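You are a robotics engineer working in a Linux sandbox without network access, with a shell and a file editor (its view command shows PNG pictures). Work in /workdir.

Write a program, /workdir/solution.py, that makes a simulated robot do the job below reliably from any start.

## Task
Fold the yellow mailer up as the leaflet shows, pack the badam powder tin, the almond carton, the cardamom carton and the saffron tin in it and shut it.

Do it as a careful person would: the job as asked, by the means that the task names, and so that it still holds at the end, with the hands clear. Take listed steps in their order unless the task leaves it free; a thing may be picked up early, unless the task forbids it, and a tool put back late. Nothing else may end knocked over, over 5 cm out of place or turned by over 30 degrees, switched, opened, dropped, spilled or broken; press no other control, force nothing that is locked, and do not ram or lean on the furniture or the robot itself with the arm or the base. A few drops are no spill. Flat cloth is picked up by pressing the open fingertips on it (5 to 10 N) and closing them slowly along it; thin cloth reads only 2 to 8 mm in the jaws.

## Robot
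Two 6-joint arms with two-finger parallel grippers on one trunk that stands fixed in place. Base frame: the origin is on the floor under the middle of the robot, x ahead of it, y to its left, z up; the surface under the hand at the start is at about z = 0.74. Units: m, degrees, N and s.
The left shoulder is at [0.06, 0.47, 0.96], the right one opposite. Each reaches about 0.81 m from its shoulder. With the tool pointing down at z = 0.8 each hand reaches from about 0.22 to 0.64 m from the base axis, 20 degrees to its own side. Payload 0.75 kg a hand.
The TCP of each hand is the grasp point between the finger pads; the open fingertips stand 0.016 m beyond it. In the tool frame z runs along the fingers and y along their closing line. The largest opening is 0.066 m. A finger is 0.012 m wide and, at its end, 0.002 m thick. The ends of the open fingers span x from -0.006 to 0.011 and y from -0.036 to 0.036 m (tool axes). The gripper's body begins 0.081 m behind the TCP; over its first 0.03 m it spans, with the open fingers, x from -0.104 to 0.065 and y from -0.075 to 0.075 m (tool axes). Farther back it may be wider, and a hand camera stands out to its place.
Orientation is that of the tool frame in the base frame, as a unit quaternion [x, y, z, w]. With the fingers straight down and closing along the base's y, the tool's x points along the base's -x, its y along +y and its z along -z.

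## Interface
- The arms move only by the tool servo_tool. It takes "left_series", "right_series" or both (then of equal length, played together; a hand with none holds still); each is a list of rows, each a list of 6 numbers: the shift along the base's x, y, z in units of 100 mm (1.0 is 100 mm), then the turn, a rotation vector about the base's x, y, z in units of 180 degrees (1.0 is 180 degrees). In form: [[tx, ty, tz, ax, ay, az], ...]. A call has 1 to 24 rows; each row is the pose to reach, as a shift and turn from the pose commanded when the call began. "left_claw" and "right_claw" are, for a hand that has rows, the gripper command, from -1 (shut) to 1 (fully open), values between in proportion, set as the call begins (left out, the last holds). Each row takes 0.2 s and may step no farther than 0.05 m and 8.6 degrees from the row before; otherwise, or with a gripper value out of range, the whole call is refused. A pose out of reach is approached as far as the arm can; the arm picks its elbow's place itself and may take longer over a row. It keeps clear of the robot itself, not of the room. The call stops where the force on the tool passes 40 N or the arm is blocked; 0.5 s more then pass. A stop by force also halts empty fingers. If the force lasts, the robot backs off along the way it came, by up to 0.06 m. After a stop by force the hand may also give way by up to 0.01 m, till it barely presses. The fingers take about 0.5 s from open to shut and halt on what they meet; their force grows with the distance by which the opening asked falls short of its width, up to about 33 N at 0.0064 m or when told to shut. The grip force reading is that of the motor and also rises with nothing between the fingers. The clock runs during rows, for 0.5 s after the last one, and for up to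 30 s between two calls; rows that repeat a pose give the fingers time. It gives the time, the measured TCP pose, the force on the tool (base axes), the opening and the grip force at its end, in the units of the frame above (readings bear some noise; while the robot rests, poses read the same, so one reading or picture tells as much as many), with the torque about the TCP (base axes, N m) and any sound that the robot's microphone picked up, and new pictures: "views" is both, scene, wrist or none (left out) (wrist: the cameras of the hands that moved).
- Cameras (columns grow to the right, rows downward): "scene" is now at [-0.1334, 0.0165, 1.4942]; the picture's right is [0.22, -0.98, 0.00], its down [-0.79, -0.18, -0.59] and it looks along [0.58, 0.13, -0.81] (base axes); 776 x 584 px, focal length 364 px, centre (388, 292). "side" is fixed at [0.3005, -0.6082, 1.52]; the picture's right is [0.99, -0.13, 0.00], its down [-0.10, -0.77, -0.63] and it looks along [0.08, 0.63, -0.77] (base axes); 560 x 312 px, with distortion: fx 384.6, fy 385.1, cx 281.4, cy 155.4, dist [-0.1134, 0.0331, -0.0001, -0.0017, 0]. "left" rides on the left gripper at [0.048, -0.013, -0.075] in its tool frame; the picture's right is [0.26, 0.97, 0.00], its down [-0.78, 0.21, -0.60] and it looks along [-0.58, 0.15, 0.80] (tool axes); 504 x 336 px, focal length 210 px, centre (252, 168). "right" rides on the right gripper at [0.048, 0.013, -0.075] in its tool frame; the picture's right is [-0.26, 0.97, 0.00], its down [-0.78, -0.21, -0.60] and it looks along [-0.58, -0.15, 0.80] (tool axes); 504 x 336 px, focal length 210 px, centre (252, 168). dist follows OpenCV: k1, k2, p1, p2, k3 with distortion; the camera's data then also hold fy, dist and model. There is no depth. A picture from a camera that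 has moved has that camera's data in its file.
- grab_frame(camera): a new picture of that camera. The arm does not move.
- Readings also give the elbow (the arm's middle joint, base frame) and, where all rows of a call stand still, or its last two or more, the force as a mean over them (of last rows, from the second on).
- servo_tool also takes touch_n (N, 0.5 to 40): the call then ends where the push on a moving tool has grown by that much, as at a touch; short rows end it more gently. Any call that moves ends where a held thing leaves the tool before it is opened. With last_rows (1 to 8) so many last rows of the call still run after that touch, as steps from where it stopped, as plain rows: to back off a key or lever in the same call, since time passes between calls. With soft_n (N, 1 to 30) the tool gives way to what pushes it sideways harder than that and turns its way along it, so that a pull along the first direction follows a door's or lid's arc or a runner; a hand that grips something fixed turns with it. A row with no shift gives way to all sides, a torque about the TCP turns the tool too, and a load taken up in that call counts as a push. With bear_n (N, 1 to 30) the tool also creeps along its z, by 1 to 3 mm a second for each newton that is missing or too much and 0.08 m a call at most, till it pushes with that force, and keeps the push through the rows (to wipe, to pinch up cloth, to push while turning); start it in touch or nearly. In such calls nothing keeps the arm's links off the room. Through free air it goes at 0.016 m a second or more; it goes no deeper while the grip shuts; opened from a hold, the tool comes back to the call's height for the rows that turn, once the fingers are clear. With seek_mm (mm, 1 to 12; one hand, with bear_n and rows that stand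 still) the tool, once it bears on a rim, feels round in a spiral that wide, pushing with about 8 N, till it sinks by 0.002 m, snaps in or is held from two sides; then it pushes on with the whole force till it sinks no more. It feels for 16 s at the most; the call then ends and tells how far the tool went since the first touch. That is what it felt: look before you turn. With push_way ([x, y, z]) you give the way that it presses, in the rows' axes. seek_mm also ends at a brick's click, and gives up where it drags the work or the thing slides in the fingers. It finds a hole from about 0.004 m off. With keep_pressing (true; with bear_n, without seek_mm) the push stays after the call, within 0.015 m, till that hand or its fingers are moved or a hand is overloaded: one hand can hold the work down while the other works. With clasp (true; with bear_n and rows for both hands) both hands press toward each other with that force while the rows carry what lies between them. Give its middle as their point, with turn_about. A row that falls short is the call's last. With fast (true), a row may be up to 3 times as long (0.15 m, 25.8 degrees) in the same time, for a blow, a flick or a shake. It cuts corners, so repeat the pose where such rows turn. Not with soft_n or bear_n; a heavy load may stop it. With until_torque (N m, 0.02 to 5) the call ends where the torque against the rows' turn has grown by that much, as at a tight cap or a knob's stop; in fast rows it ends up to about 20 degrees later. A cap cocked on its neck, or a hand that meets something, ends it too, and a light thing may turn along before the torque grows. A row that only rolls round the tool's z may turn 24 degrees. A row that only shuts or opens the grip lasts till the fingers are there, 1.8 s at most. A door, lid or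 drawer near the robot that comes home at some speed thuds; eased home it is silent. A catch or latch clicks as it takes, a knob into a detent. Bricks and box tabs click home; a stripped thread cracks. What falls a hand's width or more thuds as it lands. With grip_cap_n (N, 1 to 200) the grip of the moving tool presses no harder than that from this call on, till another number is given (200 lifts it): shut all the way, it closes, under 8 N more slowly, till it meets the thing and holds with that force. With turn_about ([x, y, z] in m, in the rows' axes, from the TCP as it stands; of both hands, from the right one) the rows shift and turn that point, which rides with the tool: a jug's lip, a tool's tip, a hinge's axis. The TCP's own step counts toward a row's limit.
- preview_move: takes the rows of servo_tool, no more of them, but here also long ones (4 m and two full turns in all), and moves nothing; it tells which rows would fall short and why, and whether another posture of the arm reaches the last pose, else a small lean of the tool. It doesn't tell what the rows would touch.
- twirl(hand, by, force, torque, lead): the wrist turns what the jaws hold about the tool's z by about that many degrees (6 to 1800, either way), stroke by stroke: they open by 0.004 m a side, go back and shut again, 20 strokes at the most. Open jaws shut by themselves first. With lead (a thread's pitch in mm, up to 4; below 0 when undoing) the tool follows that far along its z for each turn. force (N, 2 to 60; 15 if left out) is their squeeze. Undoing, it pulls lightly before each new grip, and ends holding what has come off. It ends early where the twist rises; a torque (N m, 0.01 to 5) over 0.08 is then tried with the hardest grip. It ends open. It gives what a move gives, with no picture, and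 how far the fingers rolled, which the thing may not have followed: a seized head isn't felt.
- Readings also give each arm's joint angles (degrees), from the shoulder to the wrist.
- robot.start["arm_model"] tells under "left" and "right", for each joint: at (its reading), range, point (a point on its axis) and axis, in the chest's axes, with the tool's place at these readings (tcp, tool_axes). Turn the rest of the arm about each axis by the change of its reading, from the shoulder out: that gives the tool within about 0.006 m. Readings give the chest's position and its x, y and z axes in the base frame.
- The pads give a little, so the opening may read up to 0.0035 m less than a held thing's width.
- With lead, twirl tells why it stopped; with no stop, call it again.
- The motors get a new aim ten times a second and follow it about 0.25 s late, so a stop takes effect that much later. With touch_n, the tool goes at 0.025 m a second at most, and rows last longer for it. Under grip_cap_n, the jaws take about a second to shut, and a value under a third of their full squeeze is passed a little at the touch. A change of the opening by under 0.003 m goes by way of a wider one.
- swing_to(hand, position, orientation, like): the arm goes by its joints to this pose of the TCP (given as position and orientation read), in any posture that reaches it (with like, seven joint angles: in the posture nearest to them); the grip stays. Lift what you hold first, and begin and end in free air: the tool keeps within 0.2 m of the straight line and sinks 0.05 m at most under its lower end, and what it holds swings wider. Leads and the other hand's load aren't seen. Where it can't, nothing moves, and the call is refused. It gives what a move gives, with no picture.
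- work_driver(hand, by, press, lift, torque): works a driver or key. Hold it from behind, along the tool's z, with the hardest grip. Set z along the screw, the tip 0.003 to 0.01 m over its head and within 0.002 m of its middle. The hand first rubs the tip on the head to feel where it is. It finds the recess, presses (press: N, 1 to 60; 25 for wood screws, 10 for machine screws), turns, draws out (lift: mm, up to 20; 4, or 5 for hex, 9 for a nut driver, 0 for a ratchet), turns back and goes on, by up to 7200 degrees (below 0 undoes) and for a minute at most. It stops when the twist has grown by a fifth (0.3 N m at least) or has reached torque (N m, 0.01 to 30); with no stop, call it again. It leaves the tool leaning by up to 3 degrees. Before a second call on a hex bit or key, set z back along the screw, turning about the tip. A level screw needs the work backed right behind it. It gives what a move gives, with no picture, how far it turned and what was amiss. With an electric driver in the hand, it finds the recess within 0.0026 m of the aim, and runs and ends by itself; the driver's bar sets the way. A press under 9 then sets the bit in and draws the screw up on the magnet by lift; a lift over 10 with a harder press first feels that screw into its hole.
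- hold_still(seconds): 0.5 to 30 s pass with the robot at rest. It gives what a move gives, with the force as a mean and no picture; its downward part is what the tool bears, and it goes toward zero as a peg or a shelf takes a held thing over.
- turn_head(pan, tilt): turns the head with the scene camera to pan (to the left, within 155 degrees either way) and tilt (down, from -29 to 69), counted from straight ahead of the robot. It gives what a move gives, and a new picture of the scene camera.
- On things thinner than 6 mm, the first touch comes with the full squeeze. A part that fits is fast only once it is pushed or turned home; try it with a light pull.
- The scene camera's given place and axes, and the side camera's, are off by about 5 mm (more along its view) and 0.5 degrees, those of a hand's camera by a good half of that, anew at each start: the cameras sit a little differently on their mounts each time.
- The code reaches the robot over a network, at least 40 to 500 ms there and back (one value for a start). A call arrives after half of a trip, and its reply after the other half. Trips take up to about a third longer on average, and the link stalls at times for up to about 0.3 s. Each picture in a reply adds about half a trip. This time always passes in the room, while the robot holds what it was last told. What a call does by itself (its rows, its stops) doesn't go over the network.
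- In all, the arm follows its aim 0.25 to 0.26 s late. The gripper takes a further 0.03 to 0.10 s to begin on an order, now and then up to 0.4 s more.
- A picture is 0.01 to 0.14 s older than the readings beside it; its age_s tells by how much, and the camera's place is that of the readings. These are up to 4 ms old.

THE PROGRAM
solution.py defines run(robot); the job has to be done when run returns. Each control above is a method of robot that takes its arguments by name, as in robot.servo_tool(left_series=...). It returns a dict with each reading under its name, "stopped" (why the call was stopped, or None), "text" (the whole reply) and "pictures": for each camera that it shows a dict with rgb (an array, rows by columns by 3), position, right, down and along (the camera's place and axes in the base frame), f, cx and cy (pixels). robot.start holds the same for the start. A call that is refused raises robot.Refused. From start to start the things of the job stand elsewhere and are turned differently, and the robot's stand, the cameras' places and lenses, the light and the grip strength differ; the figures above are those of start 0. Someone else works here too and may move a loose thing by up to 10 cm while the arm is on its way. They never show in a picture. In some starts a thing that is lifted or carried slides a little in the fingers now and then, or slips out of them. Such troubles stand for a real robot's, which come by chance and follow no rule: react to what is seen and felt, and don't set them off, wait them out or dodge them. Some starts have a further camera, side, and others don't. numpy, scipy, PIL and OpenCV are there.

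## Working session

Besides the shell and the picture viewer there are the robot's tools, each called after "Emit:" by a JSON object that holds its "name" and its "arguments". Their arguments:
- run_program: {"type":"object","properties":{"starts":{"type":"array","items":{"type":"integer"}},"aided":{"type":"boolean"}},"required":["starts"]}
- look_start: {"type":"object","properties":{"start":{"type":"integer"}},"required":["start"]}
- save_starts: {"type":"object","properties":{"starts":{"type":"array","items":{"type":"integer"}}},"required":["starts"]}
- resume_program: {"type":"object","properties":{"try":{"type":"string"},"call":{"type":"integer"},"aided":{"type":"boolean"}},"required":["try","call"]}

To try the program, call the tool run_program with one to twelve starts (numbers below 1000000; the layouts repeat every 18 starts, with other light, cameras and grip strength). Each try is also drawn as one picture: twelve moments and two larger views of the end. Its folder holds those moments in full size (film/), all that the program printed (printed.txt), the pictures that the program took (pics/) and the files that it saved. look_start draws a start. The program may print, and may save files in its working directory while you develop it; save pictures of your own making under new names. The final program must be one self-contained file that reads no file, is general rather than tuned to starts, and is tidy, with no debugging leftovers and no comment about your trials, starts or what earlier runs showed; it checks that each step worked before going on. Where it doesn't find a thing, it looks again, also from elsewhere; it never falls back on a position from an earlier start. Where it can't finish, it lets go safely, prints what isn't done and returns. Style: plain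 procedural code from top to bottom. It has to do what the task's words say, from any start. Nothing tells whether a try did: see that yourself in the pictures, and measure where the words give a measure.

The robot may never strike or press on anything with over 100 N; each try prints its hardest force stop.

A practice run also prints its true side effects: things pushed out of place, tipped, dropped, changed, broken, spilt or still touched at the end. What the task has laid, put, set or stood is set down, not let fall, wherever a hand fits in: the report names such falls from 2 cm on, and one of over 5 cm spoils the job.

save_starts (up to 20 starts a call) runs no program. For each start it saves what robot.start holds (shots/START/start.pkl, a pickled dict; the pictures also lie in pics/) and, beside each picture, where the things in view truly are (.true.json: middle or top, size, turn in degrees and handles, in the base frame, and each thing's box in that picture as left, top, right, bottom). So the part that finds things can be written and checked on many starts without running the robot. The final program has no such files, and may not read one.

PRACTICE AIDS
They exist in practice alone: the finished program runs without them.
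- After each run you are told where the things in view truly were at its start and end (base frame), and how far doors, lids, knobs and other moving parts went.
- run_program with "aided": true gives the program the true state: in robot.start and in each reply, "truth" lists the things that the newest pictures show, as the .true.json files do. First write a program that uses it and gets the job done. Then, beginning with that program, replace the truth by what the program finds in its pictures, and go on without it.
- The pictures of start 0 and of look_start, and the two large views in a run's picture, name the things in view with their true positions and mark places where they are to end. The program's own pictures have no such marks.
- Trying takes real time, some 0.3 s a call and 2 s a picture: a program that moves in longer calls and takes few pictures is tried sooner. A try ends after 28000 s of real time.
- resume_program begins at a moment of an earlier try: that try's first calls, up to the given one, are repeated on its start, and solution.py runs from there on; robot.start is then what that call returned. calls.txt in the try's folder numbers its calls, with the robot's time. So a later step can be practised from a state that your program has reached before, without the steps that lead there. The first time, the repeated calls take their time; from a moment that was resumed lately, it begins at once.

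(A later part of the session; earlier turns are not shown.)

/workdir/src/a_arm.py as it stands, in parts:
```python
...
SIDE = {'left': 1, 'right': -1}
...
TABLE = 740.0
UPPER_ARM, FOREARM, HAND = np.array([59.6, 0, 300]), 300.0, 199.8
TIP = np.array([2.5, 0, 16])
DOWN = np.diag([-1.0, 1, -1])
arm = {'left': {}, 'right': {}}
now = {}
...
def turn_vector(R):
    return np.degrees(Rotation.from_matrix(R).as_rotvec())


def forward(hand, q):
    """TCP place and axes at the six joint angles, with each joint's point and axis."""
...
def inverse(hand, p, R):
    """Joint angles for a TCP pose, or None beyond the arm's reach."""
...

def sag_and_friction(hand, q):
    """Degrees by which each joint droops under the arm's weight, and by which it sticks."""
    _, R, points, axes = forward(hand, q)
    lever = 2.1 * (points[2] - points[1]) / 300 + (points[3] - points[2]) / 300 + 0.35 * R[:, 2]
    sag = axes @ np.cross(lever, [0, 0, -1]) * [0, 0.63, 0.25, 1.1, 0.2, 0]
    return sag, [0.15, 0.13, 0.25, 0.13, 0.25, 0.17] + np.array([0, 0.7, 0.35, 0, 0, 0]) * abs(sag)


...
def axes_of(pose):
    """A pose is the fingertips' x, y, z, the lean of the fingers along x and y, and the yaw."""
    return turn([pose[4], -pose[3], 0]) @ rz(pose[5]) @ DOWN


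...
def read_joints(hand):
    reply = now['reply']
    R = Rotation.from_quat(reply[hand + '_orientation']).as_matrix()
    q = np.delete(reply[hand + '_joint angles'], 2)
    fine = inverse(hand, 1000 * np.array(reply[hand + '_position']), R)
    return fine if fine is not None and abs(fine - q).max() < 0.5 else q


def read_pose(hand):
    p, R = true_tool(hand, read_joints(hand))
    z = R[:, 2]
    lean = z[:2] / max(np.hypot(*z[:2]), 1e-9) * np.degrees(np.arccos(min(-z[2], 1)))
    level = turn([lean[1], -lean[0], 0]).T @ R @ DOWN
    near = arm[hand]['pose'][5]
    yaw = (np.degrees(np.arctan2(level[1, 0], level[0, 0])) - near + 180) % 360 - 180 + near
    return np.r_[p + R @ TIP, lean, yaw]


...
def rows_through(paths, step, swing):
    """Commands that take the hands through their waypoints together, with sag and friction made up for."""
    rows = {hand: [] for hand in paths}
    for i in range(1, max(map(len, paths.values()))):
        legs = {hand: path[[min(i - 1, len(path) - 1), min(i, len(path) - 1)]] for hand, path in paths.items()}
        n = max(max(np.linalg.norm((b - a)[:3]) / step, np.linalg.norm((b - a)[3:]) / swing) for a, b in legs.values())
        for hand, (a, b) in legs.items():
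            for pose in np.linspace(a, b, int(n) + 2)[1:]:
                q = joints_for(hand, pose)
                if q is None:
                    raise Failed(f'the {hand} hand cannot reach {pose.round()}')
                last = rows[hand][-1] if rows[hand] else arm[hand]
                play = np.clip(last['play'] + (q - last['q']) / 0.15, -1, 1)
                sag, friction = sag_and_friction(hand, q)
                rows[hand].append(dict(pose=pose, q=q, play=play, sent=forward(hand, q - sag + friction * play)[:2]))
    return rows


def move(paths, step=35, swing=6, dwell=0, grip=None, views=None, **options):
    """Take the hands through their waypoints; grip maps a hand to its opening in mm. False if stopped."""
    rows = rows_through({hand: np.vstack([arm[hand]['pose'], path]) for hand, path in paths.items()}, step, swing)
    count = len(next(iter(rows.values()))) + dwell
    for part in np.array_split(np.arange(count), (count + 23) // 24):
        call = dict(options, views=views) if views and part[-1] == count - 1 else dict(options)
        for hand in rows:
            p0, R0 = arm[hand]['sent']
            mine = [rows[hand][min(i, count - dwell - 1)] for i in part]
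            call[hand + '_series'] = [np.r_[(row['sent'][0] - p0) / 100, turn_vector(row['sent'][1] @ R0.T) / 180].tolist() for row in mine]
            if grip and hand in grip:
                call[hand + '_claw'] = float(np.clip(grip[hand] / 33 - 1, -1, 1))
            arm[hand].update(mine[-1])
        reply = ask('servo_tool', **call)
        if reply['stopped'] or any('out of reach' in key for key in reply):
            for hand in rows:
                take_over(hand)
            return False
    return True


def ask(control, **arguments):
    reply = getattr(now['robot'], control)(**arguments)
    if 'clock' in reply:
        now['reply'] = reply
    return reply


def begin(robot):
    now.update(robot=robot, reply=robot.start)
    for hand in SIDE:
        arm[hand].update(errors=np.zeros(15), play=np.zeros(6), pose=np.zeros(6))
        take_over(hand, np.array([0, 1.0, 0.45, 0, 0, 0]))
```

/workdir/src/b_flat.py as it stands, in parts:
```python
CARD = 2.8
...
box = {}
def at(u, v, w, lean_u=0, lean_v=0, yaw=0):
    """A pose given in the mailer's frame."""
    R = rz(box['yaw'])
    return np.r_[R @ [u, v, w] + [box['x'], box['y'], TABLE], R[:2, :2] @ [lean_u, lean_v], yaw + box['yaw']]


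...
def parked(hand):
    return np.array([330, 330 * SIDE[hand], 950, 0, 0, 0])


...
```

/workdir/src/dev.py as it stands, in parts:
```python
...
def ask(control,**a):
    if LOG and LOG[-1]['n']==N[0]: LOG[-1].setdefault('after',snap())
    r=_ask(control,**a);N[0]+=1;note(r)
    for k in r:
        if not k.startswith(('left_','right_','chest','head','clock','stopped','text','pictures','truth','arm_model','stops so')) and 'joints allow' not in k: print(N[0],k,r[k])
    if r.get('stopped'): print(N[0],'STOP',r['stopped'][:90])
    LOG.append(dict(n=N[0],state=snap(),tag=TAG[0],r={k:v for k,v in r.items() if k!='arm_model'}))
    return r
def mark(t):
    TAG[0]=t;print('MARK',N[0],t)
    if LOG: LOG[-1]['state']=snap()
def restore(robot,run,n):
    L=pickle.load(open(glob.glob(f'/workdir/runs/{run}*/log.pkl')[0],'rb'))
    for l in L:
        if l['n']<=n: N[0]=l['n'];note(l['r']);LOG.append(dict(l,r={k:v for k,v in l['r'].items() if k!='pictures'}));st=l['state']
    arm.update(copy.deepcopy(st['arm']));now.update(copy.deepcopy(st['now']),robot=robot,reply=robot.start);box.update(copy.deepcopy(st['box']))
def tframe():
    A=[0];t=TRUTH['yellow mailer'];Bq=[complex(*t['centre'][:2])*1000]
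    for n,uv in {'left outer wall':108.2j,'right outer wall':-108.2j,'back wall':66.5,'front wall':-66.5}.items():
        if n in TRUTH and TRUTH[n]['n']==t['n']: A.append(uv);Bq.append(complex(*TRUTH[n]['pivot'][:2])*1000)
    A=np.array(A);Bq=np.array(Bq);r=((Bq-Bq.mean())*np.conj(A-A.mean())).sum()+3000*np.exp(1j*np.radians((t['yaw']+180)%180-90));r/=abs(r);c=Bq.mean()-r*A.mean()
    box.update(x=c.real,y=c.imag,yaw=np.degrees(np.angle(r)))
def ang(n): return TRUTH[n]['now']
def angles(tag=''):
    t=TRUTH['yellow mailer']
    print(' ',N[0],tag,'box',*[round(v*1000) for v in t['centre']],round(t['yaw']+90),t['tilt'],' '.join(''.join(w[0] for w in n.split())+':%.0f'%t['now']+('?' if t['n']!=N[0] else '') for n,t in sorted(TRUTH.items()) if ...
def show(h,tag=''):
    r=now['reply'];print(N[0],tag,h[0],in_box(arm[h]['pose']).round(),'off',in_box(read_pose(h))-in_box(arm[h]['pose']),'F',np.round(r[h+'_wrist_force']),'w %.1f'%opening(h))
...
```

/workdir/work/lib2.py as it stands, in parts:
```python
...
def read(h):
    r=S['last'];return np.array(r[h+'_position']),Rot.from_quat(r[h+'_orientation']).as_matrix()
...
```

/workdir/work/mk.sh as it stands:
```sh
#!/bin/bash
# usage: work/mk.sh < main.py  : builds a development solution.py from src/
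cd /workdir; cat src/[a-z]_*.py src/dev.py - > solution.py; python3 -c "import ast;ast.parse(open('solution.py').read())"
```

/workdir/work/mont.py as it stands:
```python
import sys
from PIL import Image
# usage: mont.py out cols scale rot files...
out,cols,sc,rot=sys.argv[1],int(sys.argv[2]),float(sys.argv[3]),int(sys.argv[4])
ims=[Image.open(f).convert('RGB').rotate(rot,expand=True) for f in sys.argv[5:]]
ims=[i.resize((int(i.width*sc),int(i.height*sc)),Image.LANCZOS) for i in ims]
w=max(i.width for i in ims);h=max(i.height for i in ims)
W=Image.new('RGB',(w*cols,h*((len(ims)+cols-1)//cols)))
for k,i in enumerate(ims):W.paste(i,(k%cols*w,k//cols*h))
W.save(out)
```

```bash
cd /workdir; python3 - <<'E'
s=open('src/a_arm.py').read()
s=s.replace("""sent=forward(hand, q - sag + friction * play)[:2]))
""","""sent=forward(hand, q - sag + friction * play)[:2]))
                (p0, R0), (p1, R1) = last['sent'], rows[hand][-1]['sent']
                if np.linalg.norm(p1 - p0) > 49 or np.linalg.norm(turn_vector(R1 @ R0.T)) > 8.4:
                    return rows_through(paths, 0.8 * step, 0.8 * swing)
""").replace("step=35, swing=6","step=30, swing=6")
open('src/a_arm.py','w').write(s)
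E
cat > src/e_fold.py <<'E'
def press(hand, pose, depth=7):
    """Hold the card down with the shut fingers."""
    up = np.array([0, 0, 1, 0, 0, 0])
    move({hand: [pose + 70 * up, pose + 10 * up]}, grip={hand: 0})
    move({hand: pose - depth * up}, step=4)


def rise(hand, height, **options):
    pose = arm[hand]['pose'].copy()
    pose[2] = max(pose[2], TABLE + height)
    return move({hand: pose}, **options)


def behind(hinge, inward, radius, angle, gap, lean, yaw, width=0, lean_along=0):
    """The pose that puts the outer fingertip behind a flap that stands at this angle."""
    d = np.array([*inward, 0.0])
    up = np.array([0, 0, 1.0])
    a, b = np.radians([angle, lean])
    tip = np.r_[hinge, CARD / 2] + radius * (up * np.sin(a) - d * np.cos(a)) - gap * (up * np.cos(a) + d * np.sin(a))
    middle = tip + (width / 2 + 1) * (d * np.cos(b) + up * np.sin(b))
    return at(*middle, *(lean * d[:2] + lean_along), yaw)


def scoop(hand, hinge, inward, length, yaw, lean=10):
    def pose(radius, angle, gap, width):
        return behind(hinge, inward, radius, angle, gap, lean, yaw, width)

    move({hand: [pose(length + 8, 0, -50, 66), pose(length + 8, 0, -8, 66)]}, grip={hand: 66}, grip_cap_n=200)
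    move({hand: pose(length + 8, 0, 3.5, 66)}, step=3);show(hand)
    move({hand: pose(length + 8, 0, 4, 66)}, dwell=4, grip={hand: 40}, grip_cap_n=3, views='wrist');show(hand);angles()
    for h in (8,16,24,32):
        move({hand: pose(length - 5, np.degrees(np.arcsin(h/length)), 1, 40)},step=5);show(hand);angles()


E
work/mk.sh <<'E'
def main(robot):
    restore(robot,'017',12);tframe()
    press('left',at(145,70,2.8,15,-35,-60));E='right lid wing'
    H=(210,-96.8),(0,1)
    scoop('right',*H,53,0)
    P=lambda r,a,g=2:behind(*H,r,a,g,15,0,40)
    w=lambda t:ask('hold_still',seconds=t)
    move({'right':[P(42,a) for a in(45,60)]});angles();move({'right':[P(42,30),P(62,20)]});angles();mark('wing')
    a0=ang(E)
    move({'right':[P(65,60),P(45,50),P(45,20),P(45,0,-3)]},grip=dict(right=40));angles('down');w(3);rise('right',70);angles()
    for end,t in((90,0),(90,0),(90,15),(120,0),(150,0),(165,0),(180,0),(180,10)):
        tframe();a0=ang(E)
        move({'right':[P(80,max(a0,50)),P(70,max(a0-15,5)),P(45,max(a0-15,7))]+[P(42,a) for a in np.linspace(a0,end,10)]});a=ang(E)
        if t: w(t)
        b=ang(E)
        move({'right':[P(42,a) for a in np.linspace(end,end*.45,5)]+[P(75,end*.45)]});c=ang(E);w(3);print('end',end,t,a,b,'->',c,ang(E))
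    w(30);angles()
    for end in (60,30,5):
        tframe();a0=ang(E)
        move({'right':[P(75,a0),P(70,a0+25),P(45,a0+25)]+[P(45,a,-8) for a in np.linspace(a0+10,end,6)]});a=ang(E)
        move({'right':[P(45,a,-8) for a in np.linspace(end,a0+10,6)]+[P(75,a0+20)]});c=ang(E);w(3);print('back',end,a,'->',c,ang(E))
E
```

```text
(no output)
```

Emit:
{"name": "resume_program", "arguments": {"try": "017_start1", "call": 12, "aided": true}}

```text
start 1: the program ran to its end; ended at 118 s after 27 calls; force stops 0; side effects: gift box lid is still touched; picture: runs/018_start1/film.png
truly, at the start (base frame, m): yellow mailer middle [0.33, -0.029, 0.741], turned -90.0 degrees; badam powder tin middle [0.447, 0.238, 0.753], turned -17.0 degrees; yellow mailer inside top [0.334, -0.029, 0.743], turned -90.0 degrees; almond carton middle [0.295, 0.334, 0.75], turned -36.0 degrees; cardamom carton middle [0.445, -0.321, 0.749], turned 63.0 degrees; saffron tin middle [0.508, -0.227, 0.748], turned -90.0 degrees; yellow mailer left inner wall middle [0.331, 0.18, 0.741], turned to 0.0 degrees (shut 90.0, open 0.0); yellow mailer left wall top middle [0.331, 0.146, 0.741], turned to 0.0 degrees (shut 90.0, open 0.0); yellow mailer left outer wall middle [0.331, 0.111, 0.741], turned to 0.0 degrees (shut 90.0, open 0.0); yellow mailer left back ear middle [0.428, 0.105, 0.741], turned to 0.0 degrees (shut 90.0, open 0.0); yellow mailer right outer wall middle [0.33, -0.169, 0.741], turned to 0.0 degrees (shut 90.0, open 0.0); yellow mailer right wall top middle [0.33, -0.204, 0.741], turned to 0.0 degrees (shut 90.0, open 0.0); yellow mailer left front ear middle [0.234, 0.106, 0.741], turned to -0.0 degrees (shut 90.0, open 0.0); yellow mailer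 right front ear middle [0.233, -0.164, 0.741], turned to -0.0 degrees (shut 90.0, open 0.0); yellow mailer left lid wing middle [0.527, 0.091, 0.741], turned to 0.0 degrees (shut 90.0, open 0.0); yellow mailer right inner wall middle [0.33, -0.238, 0.741], turned to 0.0 degrees (shut 90.0, open 0.0)
truly, at the end (base frame, m): yellow mailer middle [0.336, -0.035, 0.742], turned -89.0 degrees; badam powder tin middle [0.447, 0.238, 0.753], turned -17.0 degrees; yellow mailer inside top [0.34, -0.034, 0.743], turned -89.0 degrees; almond carton middle [0.295, 0.334, 0.75], turned -36.0 degrees; cardamom carton middle [0.445, -0.321, 0.749], turned 63.0 degrees; saffron tin middle [0.508, -0.227, 0.748], turned -90.0 degrees; yellow mailer left lid wing middle [0.53, 0.088, 0.742], turned to 0.2 degrees (shut 90.0, open 0.0); yellow mailer left back ear middle [0.431, 0.102, 0.742], turned to 0.1 degrees (shut 90.0, open 0.0); yellow mailer right lid wing middle [0.533, -0.153, 0.742], turned to -0.0 degrees (shut 90.0, open 0.0); yellow mailer lid middle [0.53, -0.032, 0.741], turned to 0.0 degrees (shut 90.0, open 0.0); yellow mailer back wall middle [0.434, -0.033, 0.741], turned to -0.0 degrees (shut 90.0, open 0.0); yellow mailer right back ear middle [0.434, -0.168, 0.742], turned to -0.0 degrees (shut 90.0, open 0.0); yellow mailer tuck flap middle [0.623, -0.031, 0.742], turned to 0.0 degrees (shut 90.0, open 0.0); yellow mailer left outer wall middle [0.334, 0.105, 0.741], turned to 0.0 degrees (shut 90.0, open 0.0); yellow mailer left wall top middle [0.333, 0.14, 0.741], turned to -0.0 degrees (shut 90.0, open 0.0); yellow mailer left inner wall middle [0.333, 0.175, 0.741], turned to 0.0 degrees (shut 90.0, open 0.0)
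truly, parts that move: yellow mailer left inner wall turns from 90 (shut) to 0 (open) degrees: 0 at the start, 0 to 0 on the way, 0 at the end; yellow mailer left wall top turns from 90 (shut) to 0 (open) degrees: 0 at the start, 0 to 0 on the way, -0 at the end; yellow mailer left outer wall turns from 90 (shut) to 0 (open) degrees: 0 at the start, 0 to 0 on the way, 0 at the end; yellow mailer left back ear turns from 90 (shut) to 0 (open) degrees: 0 at the start, 0 to 0.1 on the way, 0.1 at the end; yellow mailer right outer wall turns from 90 (shut) to 0 (open) degrees: 0 at the start, 0 to 0 on the way, 0 at the end; yellow mailer right wall top turns from 90 (shut) to 0 (open) degrees: 0 at the start, 0 to 0 on the way, -0 at the end; yellow mailer left front ear turns from 90 (shut) to 0 (open) degrees: -0 at the start, -0 to -0 on the way, -0 at the end; yellow mailer right front ear turns from 90 (shut) to 0 (open) degrees: -0 at the start, -0 to -0 on the way, 0 at the end
16  r [ 210. -124.    4.] off [ 1.5 -1.4  2. ] F [-15.  -8.  11.] w 65.8
17  r [ 210. -124.    3.] off [ 5.  -6.8  0.3] F [-19. -13.   9.] w 42.4
  17  box 333 -32 742 0 0 
18  r [ 210. -124.   11.] off [ 4.3 -0.7  5.7] F [12.  7. -5.] w 39.7
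  18  box 335 -34 742 1 0 
19  r [ 210. -122.   19.] off [4.3 1.9 4.8] F [-4. -2. -8.] w 39.7
  19  box 335 -34 742 1 0 
20  r [ 210. -119.   26.] off [4.3 2.9 4.2] F [-4. -2. -7.] w 39.7
  20  box 335 -34 742 1 0 
21  r [ 210. -115.   33.] off [4.9 2.9 4.9] F [-4. -4. -7.] w 39.7
  21  box 335 -34 742 1 0 
  22  box 335 -34 742 1 0 
  23  box 335 -34 742 1 0 
MARK 23 wing
  24 down box 335 -34 742 1 0 
  26  box 335 -34 742 1 0 
end 90 0 -0.0 -0.0 -> -0.0 -0.0
end 90 0 -0.0 -0.0 -> -0.0 -0.0
end 90 15 -0.0 0.0 -> 0.0 0.0
end 120 0 -0.0 -0.0 -> -0.0 -0.0
ERR the right hand cannot reach [546. -73. 770.  -0.  15.   1.]
```

```bash
cd /workdir; ls runs/018_start1/pics runs/018_start1/film| grep png| tr '\n' ' '; python3 work/mont.py work/a.png 1 2 180 $(ls runs/018_start1/pics/*right.png | tail -1)
```

```text
00_0s.png 01_11s.png 02_16s.png 03_29s.png 04_38s.png 05_51s.png 06_56s.png 07_69s.png 08_78s.png 09_103s.png 10_108s.png 11_118s.png 018_scene.png 024_right.png 
```

View /workdir/work/a.png

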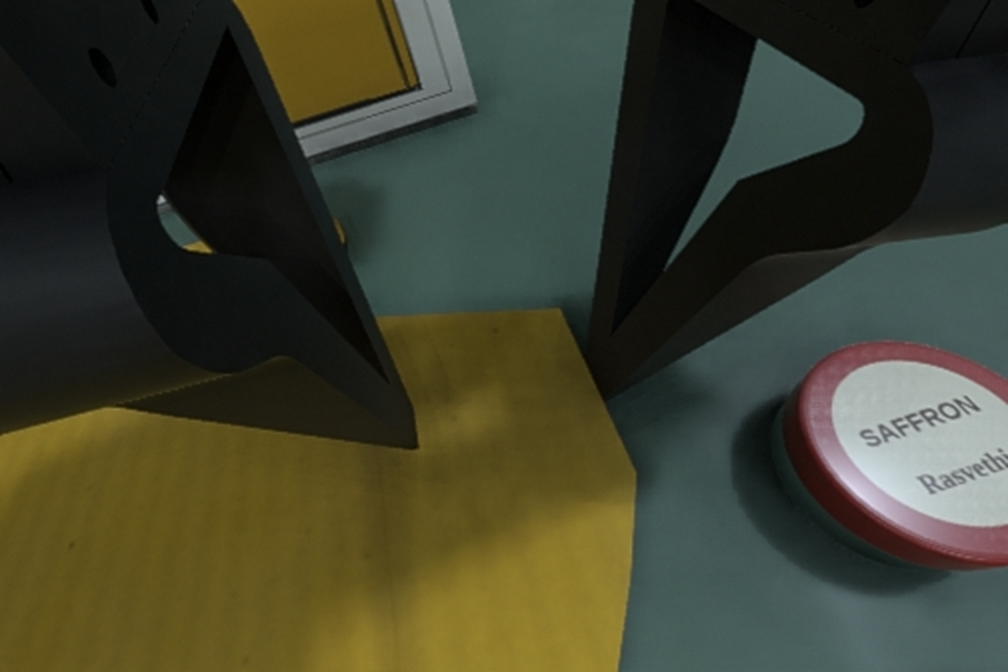

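```bash
cd /workdir; work/mk.sh <<'E'
def main(robot):
    begin(robot);rng=np.random.default_rng(1);D=[]
    for P in [(280,150,860,0,0,0),(380,130,860,0,-35,0),(500,150,860,0,-10,0),(400,130,860,0,-50,-90),(330,300,860,0,0,-90),(560,150,860,20,-30,-60),(300,140,860,25,0,-90),(400,140,860,-25,0,-90)]:
        move({h:np.array(P)*[1,s,1,1,s,s] for h,s in SIDE.items()})
        q0={h:arm[h]['q']-sag_and_friction(h,arm[h]['q'])[0] for h in SIDE};cur={h:inverse(h,*arm[h]['sent']) for h in SIDE}
        sg=rng.choice([-1,1],6)*np.array([.5,1,.6,.6,.6,.6])
        for a,n in [(0,3),(2,6),(3,4),(3,24),(2.5,2),(2,2),(1.5,2),(1,2),(.5,2),(0,2),(-1,4),(-2,1),(-2,24),(-1.5,2),(-1,2),(0,3),(1,1)]:
            call={}
            for h in SIDE:
                p0,R0=arm[h]['sent'];Q=np.linspace(cur[h],q0[h]+a*sg,n+1)[1:];cur[h]=Q[-1]
                call[h+'_series']=[np.r_[(forward(h,q)[0]-p0)/100,turn_vector(forward(h,q)[1]@R0.T)/180].tolist() for q in Q];arm[h]['sent']=forward(h,Q[-1])[:2]
            TAG[0]=(P,a,n,sg);ask('servo_tool',**call);TAG[0]=''
E
```

```text
(no output)
```

Emit:
{"name": "run_program", "arguments": {"starts": [1,13], "aided": true}}

```text
start 1: the program ran to its end; ended at 235 s after 144 calls; force stops 0; side effects: none; picture: runs/019_start1/film.png
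truly, at the start (base frame, m): yellow mailer middle [0.33, -0.029, 0.741], turned -90.0 degrees; badam powder tin middle [0.447, 0.238, 0.753], turned -17.0 degrees; yellow mailer inside top [0.334, -0.029, 0.743], turned -90.0 degrees; almond carton middle [0.295, 0.334, 0.75], turned -36.0 degrees; cardamom carton middle [0.445, -0.321, 0.749], turned 63.0 degrees; saffron tin middle [0.508, -0.227, 0.748], turned -90.0 degrees; yellow mailer left inner wall middle [0.331, 0.18, 0.741], turned to 0.0 degrees (shut 90.0, open 0.0); yellow mailer left wall top middle [0.331, 0.146, 0.741], turned to 0.0 degrees (shut 90.0, open 0.0); yellow mailer left outer wall middle [0.331, 0.111, 0.741], turned to 0.0 degrees (shut 90.0, open 0.0); yellow mailer left back ear middle [0.428, 0.105, 0.741], turned to 0.0 degrees (shut 90.0, open 0.0); yellow mailer right outer wall middle [0.33, -0.169, 0.741], turned to 0.0 degrees (shut 90.0, open 0.0); yellow mailer right wall top middle [0.33, -0.204, 0.741], turned to 0.0 degrees (shut 90.0, open 0.0); yellow mailer left front ear middle [0.234, 0.106, 0.741], turned to -0.0 degrees (shut 90.0, open 0.0); yellow mailer right front ear middle [0.233, -0.164, 0.741], turned to -0.0 degrees (shut 90.0, open 0.0); yellow mailer left lid wing middle [0.527, 0.091, 0.741], turned to 0.0 degrees (shut 90.0, open 0.0); yellow mailer right inner wall middle [0.33, -0.238, 0.741], turned to 0.0 degrees (shut 90.0, open 0.0)
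truly, at the end (base frame, m): yellow mailer middle [0.33, -0.029, 0.741], turned -90.0 degrees; badam powder tin middle [0.447, 0.238, 0.753], turned -17.0 degrees; yellow mailer inside top [0.334, -0.029, 0.743], turned -90.0 degrees; almond carton middle [0.295, 0.334, 0.75], turned -36.0 degrees; cardamom carton middle [0.445, -0.321, 0.749], turned 63.0 degrees; saffron tin middle [0.508, -0.227, 0.748], turned -90.0 degrees; yellow mailer right back ear middle [0.427, -0.164, 0.741], turned to 0.0 degrees (shut 90.0, open 0.0); yellow mailer left back ear middle [0.428, 0.105, 0.741], turned to 0.0 degrees (shut 90.0, open 0.0); yellow mailer right outer wall middle [0.33, -0.169, 0.741], turned to 0.0 degrees (shut 90.0, open 0.0); yellow mailer left wall top middle [0.331, 0.146, 0.741], turned to 0.0 degrees (shut 90.0, open 0.0); yellow mailer left outer wall middle [0.331, 0.111, 0.741], turned to 0.0 degrees (shut 90.0, open 0.0); yellow mailer left inner wall middle [0.331, 0.18, 0.741], turned to 0.0 degrees (shut 90.0, open 0.0); yellow mailer back wall middle [0.429, -0.029, 0.741], turned to -0.0 degrees (shut 90.0, open 0.0); yellow mailer right wall top middle [0.33, -0.204, 0.741], turned to 0.0 degrees (shut 90.0, open 0.0); yellow mailer right lid wing middle [0.526, -0.15, 0.741], turned to 0.0 degrees (shut 90.0, open 0.0); yellow mailer left lid wing middle [0.527, 0.091, 0.741], turned to 0.0 degrees (shut 90.0, open 0.0)
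truly, parts that move: yellow mailer left inner wall turns from 90 (shut) to 0 (open) degrees: 0 at the start, 0 to 0 on the way, 0 at the end; yellow mailer left wall top turns from 90 (shut) to 0 (open) degrees: 0 at the start, 0 to 0 on the way, 0 at the end; yellow mailer left outer wall turns from 90 (shut) to 0 (open) degrees: 0 at the start, 0 to 0 on the way, 0 at the end; yellow mailer left back ear turns from 90 (shut) to 0 (open) degrees: 0 at the start, 0 to 0 on the way, 0 at the end; yellow mailer right outer wall turns from 90 (shut) to 0 (open) degrees: 0 at the start, 0 to 0 on the way, 0 at the end; yellow mailer right wall top turns from 90 (shut) to 0 (open) degrees: 0 at the start, 0 to 0 on the way, 0 at the end; yellow mailer left front ear turns from 90 (shut) to 0 (open) degrees: -0 at the start, -0 to -0 on the way, -0 at the end; yellow mailer right front ear turns from 90 (shut) to 0 (open) degrees: -0 at the start, -0 to -0 on the way, -0 at the end

start 13: the program ran to its end; ended at 241 s after 144 calls; force stops 0; side effects: none; picture: runs/019_start13/film.png
truly, at the start (base frame, m): yellow mailer middle [0.322, -0.011, 0.741], turned -83.0 degrees; badam powder tin middle [0.375, 0.282, 0.753], turned 122.0 degrees; yellow mailer inside top [0.326, -0.011, 0.743], turned -83.0 degrees; almond carton middle [0.599, 0.227, 0.75], turned 6.0 degrees; cardamom carton middle [0.347, -0.328, 0.749], turned 124.0 degrees; saffron tin middle [0.517, -0.237, 0.748], turned -144.0 degrees; yellow mailer left back ear middle [0.4, 0.135, 0.741], turned to 0.0 degrees (shut 90.0, open 0.0); yellow mailer left wall top middle [0.299, 0.162, 0.741], turned to 0.0 degrees (shut 90.0, open 0.0); yellow mailer left inner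 wall middle [0.295, 0.196, 0.741], turned to 0.0 degrees (shut 90.0, open 0.0); yellow mailer left outer wall middle [0.304, 0.128, 0.741], turned to 0.0 degrees (shut 90.0, open 0.0); yellow mailer right wall top middle [0.345, -0.184, 0.741], turned to 0.0 degrees (shut 90.0, open 0.0); yellow mailer right outer wall middle [0.34, -0.15, 0.741], turned to 0.0 degrees (shut 90.0, open 0.0); yellow mailer right inner wall middle [0.349, -0.218, 0.741], turned to 0.0 degrees (shut 90.0, open 0.0); yellow mailer right back ear middle [0.435, -0.132, 0.741], turned to 0.0 degrees (shut 90.0, open 0.0); yellow mailer left lid wing middle [0.501, 0.134, 0.741], turned to 0.0 degrees (shut 90.0, open 0.0); yellow mailer right front ear middle [0.244, -0.157, 0.741], turned to -0.0 degrees (shut 90.0, open 0.0)
truly, at the end (base frame, m): yellow mailer middle [0.322, -0.011, 0.741], turned -83.0 degrees; badam powder tin middle [0.375, 0.282, 0.753], turned 122.0 degrees; yellow mailer inside top [0.326, -0.011, 0.743], turned -83.0 degrees; almond carton middle [0.599, 0.227, 0.75], turned 6.0 degrees; cardamom carton middle [0.347, -0.328, 0.749], turned 124.0 degrees; saffron tin middle [0.517, -0.237, 0.748], turned -144.0 degrees; yellow mailer right back ear middle [0.435, -0.132, 0.741], turned to 0.0 degrees (shut 90.0, open 0.0); yellow mailer left back ear middle [0.4, 0.135, 0.741], turned to 0.0 degrees (shut 90.0, open 0.0); yellow mailer right outer wall middle [0.34, -0.15, 0.741], turned to 0.0 degrees (shut 90.0, open 0.0); yellow mailer right wall top middle [0.345, -0.184, 0.741], turned to 0.0 degrees (shut 90.0, open 0.0); yellow mailer left lid wing middle [0.501, 0.134, 0.741], turned to 0.0 degrees (shut 90.0, open 0.0); yellow mailer right inner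 wall middle [0.349, -0.218, 0.741], turned to 0.0 degrees (shut 90.0, open 0.0); yellow mailer left outer wall middle [0.304, 0.128, 0.741], turned to 0.0 degrees (shut 90.0, open 0.0); yellow mailer left wall top middle [0.299, 0.162, 0.741], turned to 0.0 degrees (shut 90.0, open 0.0); yellow mailer right lid wing middle [0.532, -0.105, 0.741], turned to 0.0 degrees (shut 90.0, open 0.0); yellow mailer left inner wall middle [0.295, 0.196, 0.741], turned to 0.0 degrees (shut 90.0, open 0.0)
truly, parts that move: yellow mailer left back ear turns from 90 (shut) to 0 (open) degrees: 0 at the start, 0 to 0 on the way, 0 at the end; yellow mailer left wall top turns from 90 (shut) to 0 (open) degrees: 0 at the start, 0 to 0 on the way, 0 at the end; yellow mailer left inner wall turns from 90 (shut) to 0 (open) degrees: 0 at the start, 0 to 0 on the way, 0 at the end; yellow mailer left outer wall turns from 90 (shut) to 0 (open) degrees: 0 at the start, 0 to 0 on the way, 0 at the end; yellow mailer right wall top turns from 90 (shut) to 0 (open) degrees: 0 at the start, 0 to 0 on the way, 0 at the end; yellow mailer right outer wall turns from 90 (shut) to 0 (open) degrees: 0 at the start, 0 to 0 on the way, 0 at the end; yellow mailer right inner wall turns from 90 (shut) to 0 (open) degrees: 0 at the start, 0 to 0 on the way, 0 at the end; yellow mailer right back ear turns from 90 (shut) to 0 (open) degrees: 0 at the start, 0 to 0 on the way, 0 at the end
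```

```bash
cd /workdir; cat > work/L.py <<'E'
import glob,pickle,sys
for _f in sorted(glob.glob('/workdir/src/[a-z]_*.py')): exec(compile(open(_f).read(),_f,'exec'))
np.set_printoptions(precision=2,suppress=True,linewidth=200)
def load(run): return pickle.load(open(glob.glob(f'/workdir/runs/{run}'+('' if '_' in run else '_*')+'/log.pkl')[0],'rb'))
E
cat > work/fit8.py <<'E'
from L import *
sets={}
for run in('019_start1','019_start13'):
  Lg=load(run)
  for h in SIDE:
    D=[]
    for l in Lg:
        if not l['tag']: continue
        now['reply']=r=l['r'];q=read_joints(h);qc=inverse(h,*l['state']['arm'][h]['sent']);p,R,P,A=forward(h,q)
        D.append((q,qc,np.r_[r[h+'_wrist_force'],r[h+'_moment']],np.c_[np.cross(A,p-P)/1000,A],l['tag'][3]))
    sets[run,h]=[np.array(a).reshape(8,17,*a[0].shape) for a in zip(*D)]
if __name__=='__main__':
  q,qc,F,J,sg=sets['019_start1','right']
  for i in (2,):
    for k in range(17): print((qc[i,k]-qc[i,0])*np.sign(sg[i,k]),(q[i,k]-qc[i,0])*np.sign(sg[i,k]),F[i,k].round(1))
  for key,(q,qc,F,J,sg) in sets.items():
    e=np.radians(qc-q);e=e-e.mean(1,keepdims=True);F=F-F.mean(1,keepdims=True)
    A=-(np.linalg.pinv(J[...,:3])*e[...,None,:]).reshape(-1,6);b=F[...,:3].ravel();x=np.linalg.lstsq(A,b,rcond=None)[0];print(key,x,np.std(A@x-b),np.std(b))
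E
cd work; python3 fit8.py
```

```text
[-0.  0. -0. -0.  0.  0.] [-0.24  2.06 -0.16  0.35  0.2   0.43] [-1.   0.7 -3.   0.  -0.1 -0. ]
[1.  2.  1.2 1.2 1.2 1.2] [0.89 2.71 0.45 1.26 0.99 1.14] [-17.6 -10.7  -1.9   0.2  -0.4  -0. ]
[1.5 3.  1.8 1.8 1.8 1.8] [1.4  3.8  1.28 1.81 1.87 1.41] [-17.6  -9.8  -0.5   0.2  -0.3  -0. ]
[1.5 3.  1.8 1.8 1.8 1.8] [1.48 3.94 1.58 1.77 1.88 1.45] [-12.1  -6.9  -0.7   0.2  -0.2  -0. ]
[1.25 2.5  1.5  1.5  1.5  1.5 ] [1.28 3.97 1.67 1.84 2.06 1.8 ] [-6.7 -4.5  0.4  0.1  0.   0. ]
[1.  2.  1.2 1.2 1.2 1.2] [1.04 3.89 1.38 1.58 1.56 1.57] [12.6  5.9  1.7 -0.2  0.3  0. ]
[0.75 1.5  0.9  0.9  0.9  0.9 ] [0.81 3.89 0.98 1.18 1.1  1.16] [16.1  9.8  0.1 -0.3  0.3  0. ]
[0.5 1.  0.6 0.6 0.6 0.6] [0.52 3.81 0.49 1.   0.71 1.11] [18.5  9.8 -1.4 -0.2  0.3  0.1]
[0.25 0.5  0.3  0.3  0.3  0.3 ] [0.2  3.45 0.4  0.76 0.7  0.8 ] [17.7 11.5 -2.5 -0.2  0.3  0.1]
[-0.  0. -0. -0.  0.  0.] [0.09 2.99 0.06 0.31 0.19 0.5 ] [16.6 10.6 -1.8 -0.2  0.2  0. ]
[-0.5 -1.  -0.6 -0.6 -0.6 -0.6] [-0.44  1.87 -0.43 -0.15 -0.22 -0.37] [17.1 11.2 -1.6 -0.2  0.2  0. ]
[-1.  -2.  -1.2 -1.2 -1.2 -1.2] [-1.    1.18 -0.72 -0.68 -0.55 -0.79] [16.2 11.1 -1.9 -0.2  0.2  0. ]
[-1.  -2.  -1.2 -1.2 -1.2 -1.2] [-1.11  1.03 -0.83 -0.67 -0.53 -0.78] [14.8  9.8 -1.3 -0.2  0.2  0.1]
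[-0.75 -1.5  -0.9  -0.9  -0.9  -0.9 ] [-0.96  1.15 -0.65 -0.71 -0.62 -0.6 ] [ 6.2  5.2 -2.8  0.2 -0.3 -0.1]
[-0.5 -1.  -0.6 -0.6 -0.6 -0.6] [-0.79  1.06 -0.76 -0.28 -0.66 -0.52] [ 8.9  7.5  0.  -0.1  0.2  0. ]
[-0.  0. -0. -0.  0.  0.] [-0.18  1.01 -0.85  0.27 -0.22 -0.23] [-14.   -8.9  -2.8   0.2  -0.3  -0. ]
[0.5 1.  0.6 0.6 0.6 0.6] [ 0.35  1.4  -0.65  0.61  0.19  0.28] [-16.2 -10.4  -2.7   0.2  -0.3  -0. ]
('019_start1', 'left') [-70.1  115.25 342.37 196.19  26.76   0.  ] 3.1499908933435408 5.536943399975557
('019_start1', 'right') [-34.12 122.77 369.2  278.17  38.66  -0.  ] 3.4684784034476146 6.013902818050823
('019_start13', 'left') [-42.91 110.98 392.25 199.2   79.2   -0.  ] 3.3595091575470537 6.057002391448392
('019_start13', 'right') [-33.69 113.27 314.45 141.91 -17.1   -0.  ] 3.1703930829305427 5.427693682236421
```

```bash
cd /workdir/work; cat > fit9.py <<'E'
from fit8 import *
print(pickle.load(open('../shots/1/start.pkl','rb'))['arm_model']['right']['joints'][2] if 'joints' in pickle.load(open('../shots/1/start.pkl','rb'))['arm_model']['right'] else '')
key=('019_start1','right');q,qc,F,J,sg=sets[key]
e=np.radians(qc-q);e=e-e.mean(1,keepdims=True);Fc=F-F.mean(1,keepdims=True)
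def f(x):
    W=np.diag([1,1,1]+[x[7]]*3);Jw=J@W;JT=np.swapaxes(Jw,-1,-2)
    P=W@np.linalg.solve(JT@Jw+x[6]**2*np.eye(6),JT);return ((-np.einsum('...ij,...j->...i',P,e*x[:6])-Fc)*[1,1,1,20,20,20]).ravel()
o=least_squares(f,[100,100,100,30,30,10,.05,1]);print(o.x,o.fun.reshape(-1,6).std(0),(Fc*[1,1,1,20,20,20]).reshape(-1,6).std(0))
up=[1,2,16];dn=[9,10,11]
R=[]
for key,(q,qc,F,J,sg) in sets.items():
    d=q-qc;s=np.sign(sg[:,0]);fr=(d[:,dn].mean(1)-d[:,up].mean(1))/2*s;sag=(d[:,dn].mean(1)+d[:,up].mean(1))/2
    tau=-np.einsum('pkij,pkj->pki',J,F);tf=(tau[:,up].mean(1)-tau[:,dn].mean(1))/2*s
    M=np.array([sag_and_friction(key[1],x) for x in q[:,0]]);R.append((fr,sag,M[:,1],M[:,0],tf));print(key,fr.mean(0),(sag-M[:,0]).mean(0),'creep',((q[:,3]-q[:,2])*s).mean(0))
R=np.mean(R,0)
for i in range(8): print('fr',R[0,i],R[2,i,1:3],'sag',R[1,i,1:5],R[3,i,1:5],'tau',R[4,i].round(1))
E
python3 fit9.py
```

```text
[    13.48     33.12     23.46     -3.38     21.74      1.51      0.11 -16638.31] [7.19 5.17 2.42 3.37 3.78 2.59] [8.05 5.85 3.06 3.73 4.66 2.4 ]
('019_start1', 'left') [0.13 1.14 0.39 0.16 0.2  0.19] [ 0.08  0.03 -0.05 -0.18 -0.43  0.2 ] creep [0.05 0.18 0.19 0.05 0.06 0.04]
('019_start1', 'right') [0.14 1.   0.48 0.14 0.23 0.15] [ 0.11  0.04  0.03 -0.19 -0.65  0.22] creep [0.05 0.17 0.19 0.03 0.13 0.09]
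('019_start13', 'left') [0.17 1.11 0.45 0.15 0.23 0.18] [ 0.08  0.    0.04 -0.19 -0.53  0.13] creep [0.05 0.16 0.13 0.02 0.05 0.02]
('019_start13', 'right') [0.19 1.07 0.37 0.14 0.29 0.18] [ 0.1   0.05 -0.11 -0.22 -0.41  0.12] creep [ 0.05  0.16  0.2  -0.02  0.14  0.02]
fr [0.2  1.   0.36 0.2  0.14 0.19] [0.92 0.41] sag [1.33 0.35 0.05 0.07] [ 1.13  0.45 -0.    0.36] tau [ 0.3  2.2  1.4 -0.1  0.2 -0. ]
fr [0.12 1.09 0.45 0.02 0.27 0.2 ] [1.   0.42] sag [ 1.45  0.21 -0.36  0.11] [ 1.25  0.49 -0.14  0.25] tau [-0.9  0.4  3.4 -0.5 -1.8  0. ]
fr [0.13 1.26 0.46 0.21 0.28 0.34] [1.3  0.48] sag [ 1.78  0.3  -0.21  0.13] [ 1.67  0.66 -0.05  0.52] tau [ 0.6 -1.1  4.8  0.  -3.5 -0. ]
fr [0.17 1.03 0.46 0.2  0.24 0.01] [1.02 0.43] sag [ 1.2   0.58  0.04 -0.52] [ 1.28  0.51 -0.18  0.08] tau [-1.1  1.1  2.5 -0.6  1.9  0. ]
fr [0.17 0.86 0.43 0.13 0.21 0.13] [0.73 0.37] sag [ 0.9   0.62 -0.44 -0.41] [0.86 0.34 0.   0.27] tau [ 0.2  1.8  1.5  0.1  0.4 -0. ]
fr [0.13 1.21 0.44 0.13 0.29 0.03] [1.27 0.48] sag [ 1.45  0.69 -0.43 -0.31] [ 1.62  0.64 -0.1   0.44] tau [-0.8  0.5  3.4  0.3 -2.1  0.1]
fr [0.19 0.98 0.47 0.16 0.31 0.27] [0.9 0.4] sag [ 1.21  0.45 -0.29  0.01] [1.1  0.44 0.12 0.28] tau [-0.6 -0.1  3.7 -0.5 -1.9 -0. ]
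fr [0.14 1.19 0.29 0.14 0.18 0.19] [1.29 0.48] sag [ 1.49  0.81 -0.36 -0.4 ] [ 1.66  0.66 -0.09  0.51] tau [-0.   1.5 -0.2  0.  -0.8  0. ]
```

```bash
cd /workdir; python3 - <<'E'
s=open('src/a_arm.py').read()
s=s.replace('''def sag_and_friction(hand, q):
    """Degrees by which each joint droops under the arm's weight, and by which it sticks."""
    _, R, points, axes = forward(hand, q)''','''def sag_and_friction(hand, q, push=0):
    """Degrees by which each joint gives under the arm's weight and a downward push, and by which it sticks."""
    p, R, points, axes = forward(hand, q)''')
s=s.replace('''[0, 0.63, 0.25, 1.1, 0.2, 0]
    return sag, [0.15, 0.13, 0.25, 0.13, 0.25, 0.17] + np.array([0, 0.7, 0.35, 0, 0, 0]) * abs(sag)''','''[0, 0.63, 0.25, 1.1, 0.1, 0]
    give = np.degrees(np.cross(axes, p + R @ TIP - points)[:, 2] / 1000 * push / JOINT_STIFFNESS)
    return sag + give, [0.15, 0.4, 0.4, 0.13, 0.25, 0.17] + np.array([0, 0.45, 0, 0, 0, 0]) * abs(sag)''')
s=s.replace("TIP = np","JOINT_STIFFNESS = np.array([130, 125, 200, 60, 60, 20])\nTIP = np")
s=s.replace("sag, friction = sag_and_friction(hand, q)","sag, friction = sag_and_friction(hand, q, pose[6])")
s=s.replace("np.r_[p + R @ TIP, lean, yaw]","np.r_[p + R @ TIP, lean, yaw, 0]").replace("pose=np.zeros(6)","pose=np.zeros(7)")
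s=s.replace("along x and y, and the yaw.","along x and y, the yaw and the downward push.")
s=s.replace("DOWN = np","UP, PUSH = np.eye(7)[[2, 6]]\nDOWN = np")
open('src/a_arm.py','w').write(s)
s=open('src/b_flat.py').read()
s=s.replace("yaw + box['yaw']]","yaw + box['yaw'], 0]").replace("950, 0, 0, 0]","950, 0, 0, 0, 0]")
open('src/b_flat.py','w').write(s)
s=open('src/e_fold.py').read()
s='''def press(hand, pose, force=10):
    """Hold the card down with the shut fingers."""
    move({hand: [pose + 70 * UP, pose + 10 * UP]}, grip={hand: 0})
    move({hand: [pose - UP, pose - UP + force * PUSH]}, step=4, swing=2.5)


def rise(hand, height, **options):
    pose = arm[hand]['pose'] * (1 - PUSH)
    return move({hand: [pose, pose + UP * max(TABLE + height - pose[2], 0)]}, **options)


'''+s[s.index('def behind'):s.index('def scoop')]
open('src/e_fold.py','w').write(s)
s=open('src/dev.py').read()
s=s.replace("def tframe","    for h in SIDE: arm[h]['pose']=np.r_[arm[h]['pose'],0][:7]\ndef tframe")
open('src/dev.py','w').write(s)
E
work/mk.sh <<'E'
def scoop(hand, hinge, inward, length, yaw, lean=10,cap=4,gap=6):
    def pose(radius, angle, gap, width):
        return behind(hinge, inward, radius, angle, gap, lean, yaw, width)
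    a=pose(length + gap, 0, 1.4, 66)
    move({hand: [a+50*UP,a+8*UP]}, grip={hand: 66}, grip_cap_n=200)
    move({hand: a-1.5*UP}, step=3);show(hand)
    move({hand: a-2*UP}, dwell=4, grip={hand: 16}, grip_cap_n=cap);show(hand);angles()
    for h,st in ((2,.6),(6,1),(12,3),(20,4),(30,4)):
        move({hand: a+h*UP},step=st);show(hand);angles()
def main(robot):
    restore(robot,'017',12);tframe()
    for P in ((0,60,2.8,0,0,0),(40,0,2.8,0,-40,0),(145,70,2.8,15,-35,-60)):
        rise('left',60);angles();press('left',at(*P));show('left');angles();ask('hold_still',seconds=5);show('left');angles()
    tframe();mark('held')
    scoop('right',(210,-96.8),(0,1),53,0)
E
```

```text
(no output)
```

Emit:
{"name": "resume_program", "arguments": {"try": "017_start1", "call": 12, "aided": true}}

```text
start 1: the program ran to its end; ended at 91 s after 20 calls; force stops 0; side effects: gift box lid is still touched; picture: runs/020_start1/film.png
truly, at the start (base frame, m): yellow mailer middle [0.33, -0.029, 0.741], turned -90.0 degrees; badam powder tin middle [0.447, 0.238, 0.753], turned -17.0 degrees; yellow mailer inside top [0.334, -0.029, 0.743], turned -90.0 degrees; almond carton middle [0.295, 0.334, 0.75], turned -36.0 degrees; cardamom carton middle [0.445, -0.321, 0.749], turned 63.0 degrees; saffron tin middle [0.508, -0.227, 0.748], turned -90.0 degrees; yellow mailer left inner wall middle [0.331, 0.18, 0.741], turned to 0.0 degrees (shut 90.0, open 0.0); yellow mailer left wall top middle [0.331, 0.146, 0.741], turned to 0.0 degrees (shut 90.0, open 0.0); yellow mailer left outer wall middle [0.331, 0.111, 0.741], turned to 0.0 degrees (shut 90.0, open 0.0); yellow mailer left back ear middle [0.428, 0.105, 0.741], turned to 0.0 degrees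 (shut 90.0, open 0.0); yellow mailer right outer wall middle [0.33, -0.169, 0.741], turned to 0.0 degrees (shut 90.0, open 0.0); yellow mailer right wall top middle [0.33, -0.204, 0.741], turned to 0.0 degrees (shut 90.0, open 0.0); yellow mailer left front ear middle [0.234, 0.106, 0.741], turned to -0.0 degrees (shut 90.0, open 0.0); yellow mailer right front ear middle [0.233, -0.164, 0.741], turned to -0.0 degrees (shut 90.0, open 0.0); yellow mailer left lid wing middle [0.527, 0.091, 0.741], turned to 0.0 degrees (shut 90.0, open 0.0); yellow mailer right inner wall middle [0.33, -0.238, 0.741], turned to 0.0 degrees (shut 90.0, open 0.0)
truly, at the end (base frame, m): yellow mailer middle [0.333, -0.032, 0.742], turned -89.0 degrees; badam powder tin middle [0.447, 0.238, 0.753], turned -17.0 degrees; yellow mailer inside top [0.337, -0.032, 0.743], turned -89.0 degrees; almond carton middle [0.295, 0.334, 0.75], turned -36.0 degrees; cardamom carton middle [0.445, -0.321, 0.749], turned 63.0 degrees; saffron tin middle [0.508, -0.227, 0.748], turned -90.0 degrees; yellow mailer right lid wing middle [0.53, -0.15, 0.742], turned to 0.6 degrees (shut 90.0, open 0.0); yellow mailer left lid wing middle [0.528, 0.091, 0.742], turned to 0.5 degrees (shut 90.0, open 0.0); yellow mailer left back ear middle [0.428, 0.104, 0.742], turned to 0.2 degrees (shut 90.0, open 0.0); yellow mailer back wall middle [0.431, -0.031, 0.741], turned to -0.1 degrees (shut 90.0, open 0.0); yellow mailer lid middle [0.527, -0.03, 0.741], turned to 0.1 degrees (shut 90.0, open 0.0); yellow mailer right back ear middle [0.431, -0.166, 0.742], turned to 0.0 degrees (shut 90.0, open 0.0); yellow mailer tuck flap middle [0.62, -0.029, 0.742], turned to 0.0 degrees (shut 90.0, open 0.0);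 yellow mailer left outer wall middle [0.331, 0.108, 0.742], turned to 0.0 degrees (shut 90.0, open 0.0); yellow mailer left wall top middle [0.331, 0.143, 0.742], turned to -0.0 degrees (shut 90.0, open 0.0); yellow mailer left inner wall middle [0.33, 0.177, 0.742], turned to -0.0 degrees (shut 90.0, open 0.0)
truly, parts that move: yellow mailer left inner wall turns from 90 (shut) to 0 (open) degrees: 0 at the start, 0 to 0 on the way, -0 at the end; yellow mailer left wall top turns from 90 (shut) to 0 (open) degrees: 0 at the start, 0 to 0 on the way, -0 at the end; yellow mailer left outer wall turns from 90 (shut) to 0 (open) degrees: 0 at the start, 0 to 0 on the way, 0 at the end; yellow mailer left back ear turns from 90 (shut) to 0 (open) degrees: 0 at the start, 0 to 0.2 on the way, 0.2 at the end; yellow mailer right outer wall turns from 90 (shut) to 0 (open) degrees: 0 at the start, 0 to 0 on the way, -0 at the end; yellow mailer right wall top turns from 90 (shut) to 0 (open) degrees: 0 at the start, 0 to 0 on the way, -0 at the end; yellow mailer left front ear turns from 90 (shut) to 0 (open) degrees: -0 at the start, -0 to -0 on the way, 0 at the end; yellow mailer right front ear turns from 90 (shut) to 0 (open) degrees: -0 at the start, -0 to -0 on the way, -0 at the end
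  13  box 330 -29 741 0 0 
15  l [-0. 60.  2.] off [ 0.6 -1.6  0.4] F [ 1.  0. 23.] w 0.2
  15  box 330 -29 741 0 0 
16  l [-0. 60.  2.] off [ 0.5 -1.6  0.4] F [-4.  6. 22.] w 0.2
  16  box 330 -29 741 0 0 
  17  box 330 -29 742 0 0 
19  l [40. -0.  2.] off [ 3.3 -1.3  0.8] F [-2.  3. 20.] w 0.2
  19  box 330 -29 741 0 0 
20  l [40. -0.  2.] off [ 3.4 -1.3  0.8] F [-2.  4. 20.] w 0.2
  20  box 330 -29 741 0 0 
  21  box 330 -29 741 0 0 
23  l [145.  70.   2.] off [ 4.8 -1.8  4.5] F [-3.  4. 23.] w 0.2
  23  box 331 -30 742 0 0 
24  l [145.  70.   2.] off [ 4.8 -1.9  4.5] F [-4.  5. 24.] w 0.2
  24  box 331 -30 742 0 0 
MARK 24 held
26  r [ 210. -122.    4.] off [ 1.8 -0.5  1.3] F [-11.  -6.   8.] w 65.9
27  r [ 210. -122.    4.] off [  7.6 -10.4  -1.3] F [-1. -6.  7.] w 31.5
  27  box 333 -32 742 1 0 
28  r [ 210. -122.    8.] off [  7.4 -12.2  -1.9] F [24.  7. -7.] w 28.1
  28  box 333 -32 742 1 0 rlw:4
29  r [ 210. -122.   12.] off [ 0.7 -2.9 -2.4] F [-3. -1. -7.] w 19.9
  29  box 333 -32 742 1 0 
30  r [ 210. -122.   18.] off [ 2.7 -1.4  1. ] F [ 4.  2. -7.] w 17.0
  30  box 333 -32 742 1 0 
31  r [ 210. -122.   26.] off [ 1.7 -1.6 -0.5] F [-4. -2. -7.] w 17.0
  31  box 333 -32 742 1 0 
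32  r [ 210. -122.   36.] off [ 4.  -0.5  2.7] F [-3. -2. -7.] w 17.0
  32  box 333 -32 742 1 0
```

```bash
cd /workdir; work/mk.sh <<'E'
def scoop(hand, hinge, inward, length, yaw, lean=35,gap=6,over=10,E=''):
    def pose(radius, h): return behind(hinge, inward, radius, 0, 1.4-h, lean, yaw, 66)
    a=pose(length + gap, 0)
    move({hand: [a+50*UP,a+8*UP]}, grip={hand: 66}, grip_cap_n=200)
    move({hand: a}, step=3);show(hand)
    for r,h in ((-3,0),(-over,0),(-over-2,4),(-over-3,10),(-over-4,20),(-over-6,30)):
        move({hand: pose(length+r,h)},step=4);show(hand,ang(E))
def main(robot):
    restore(robot,'020',24);tframe();E='right lid wing'
    for lean in (35,50):
        scoop('right',(210,-96.8),(0,1),53,0,lean,E=E);angles()
        if ang(E)>10: break
        rise('right',60);tframe()
E
```

```text
(no output)
```

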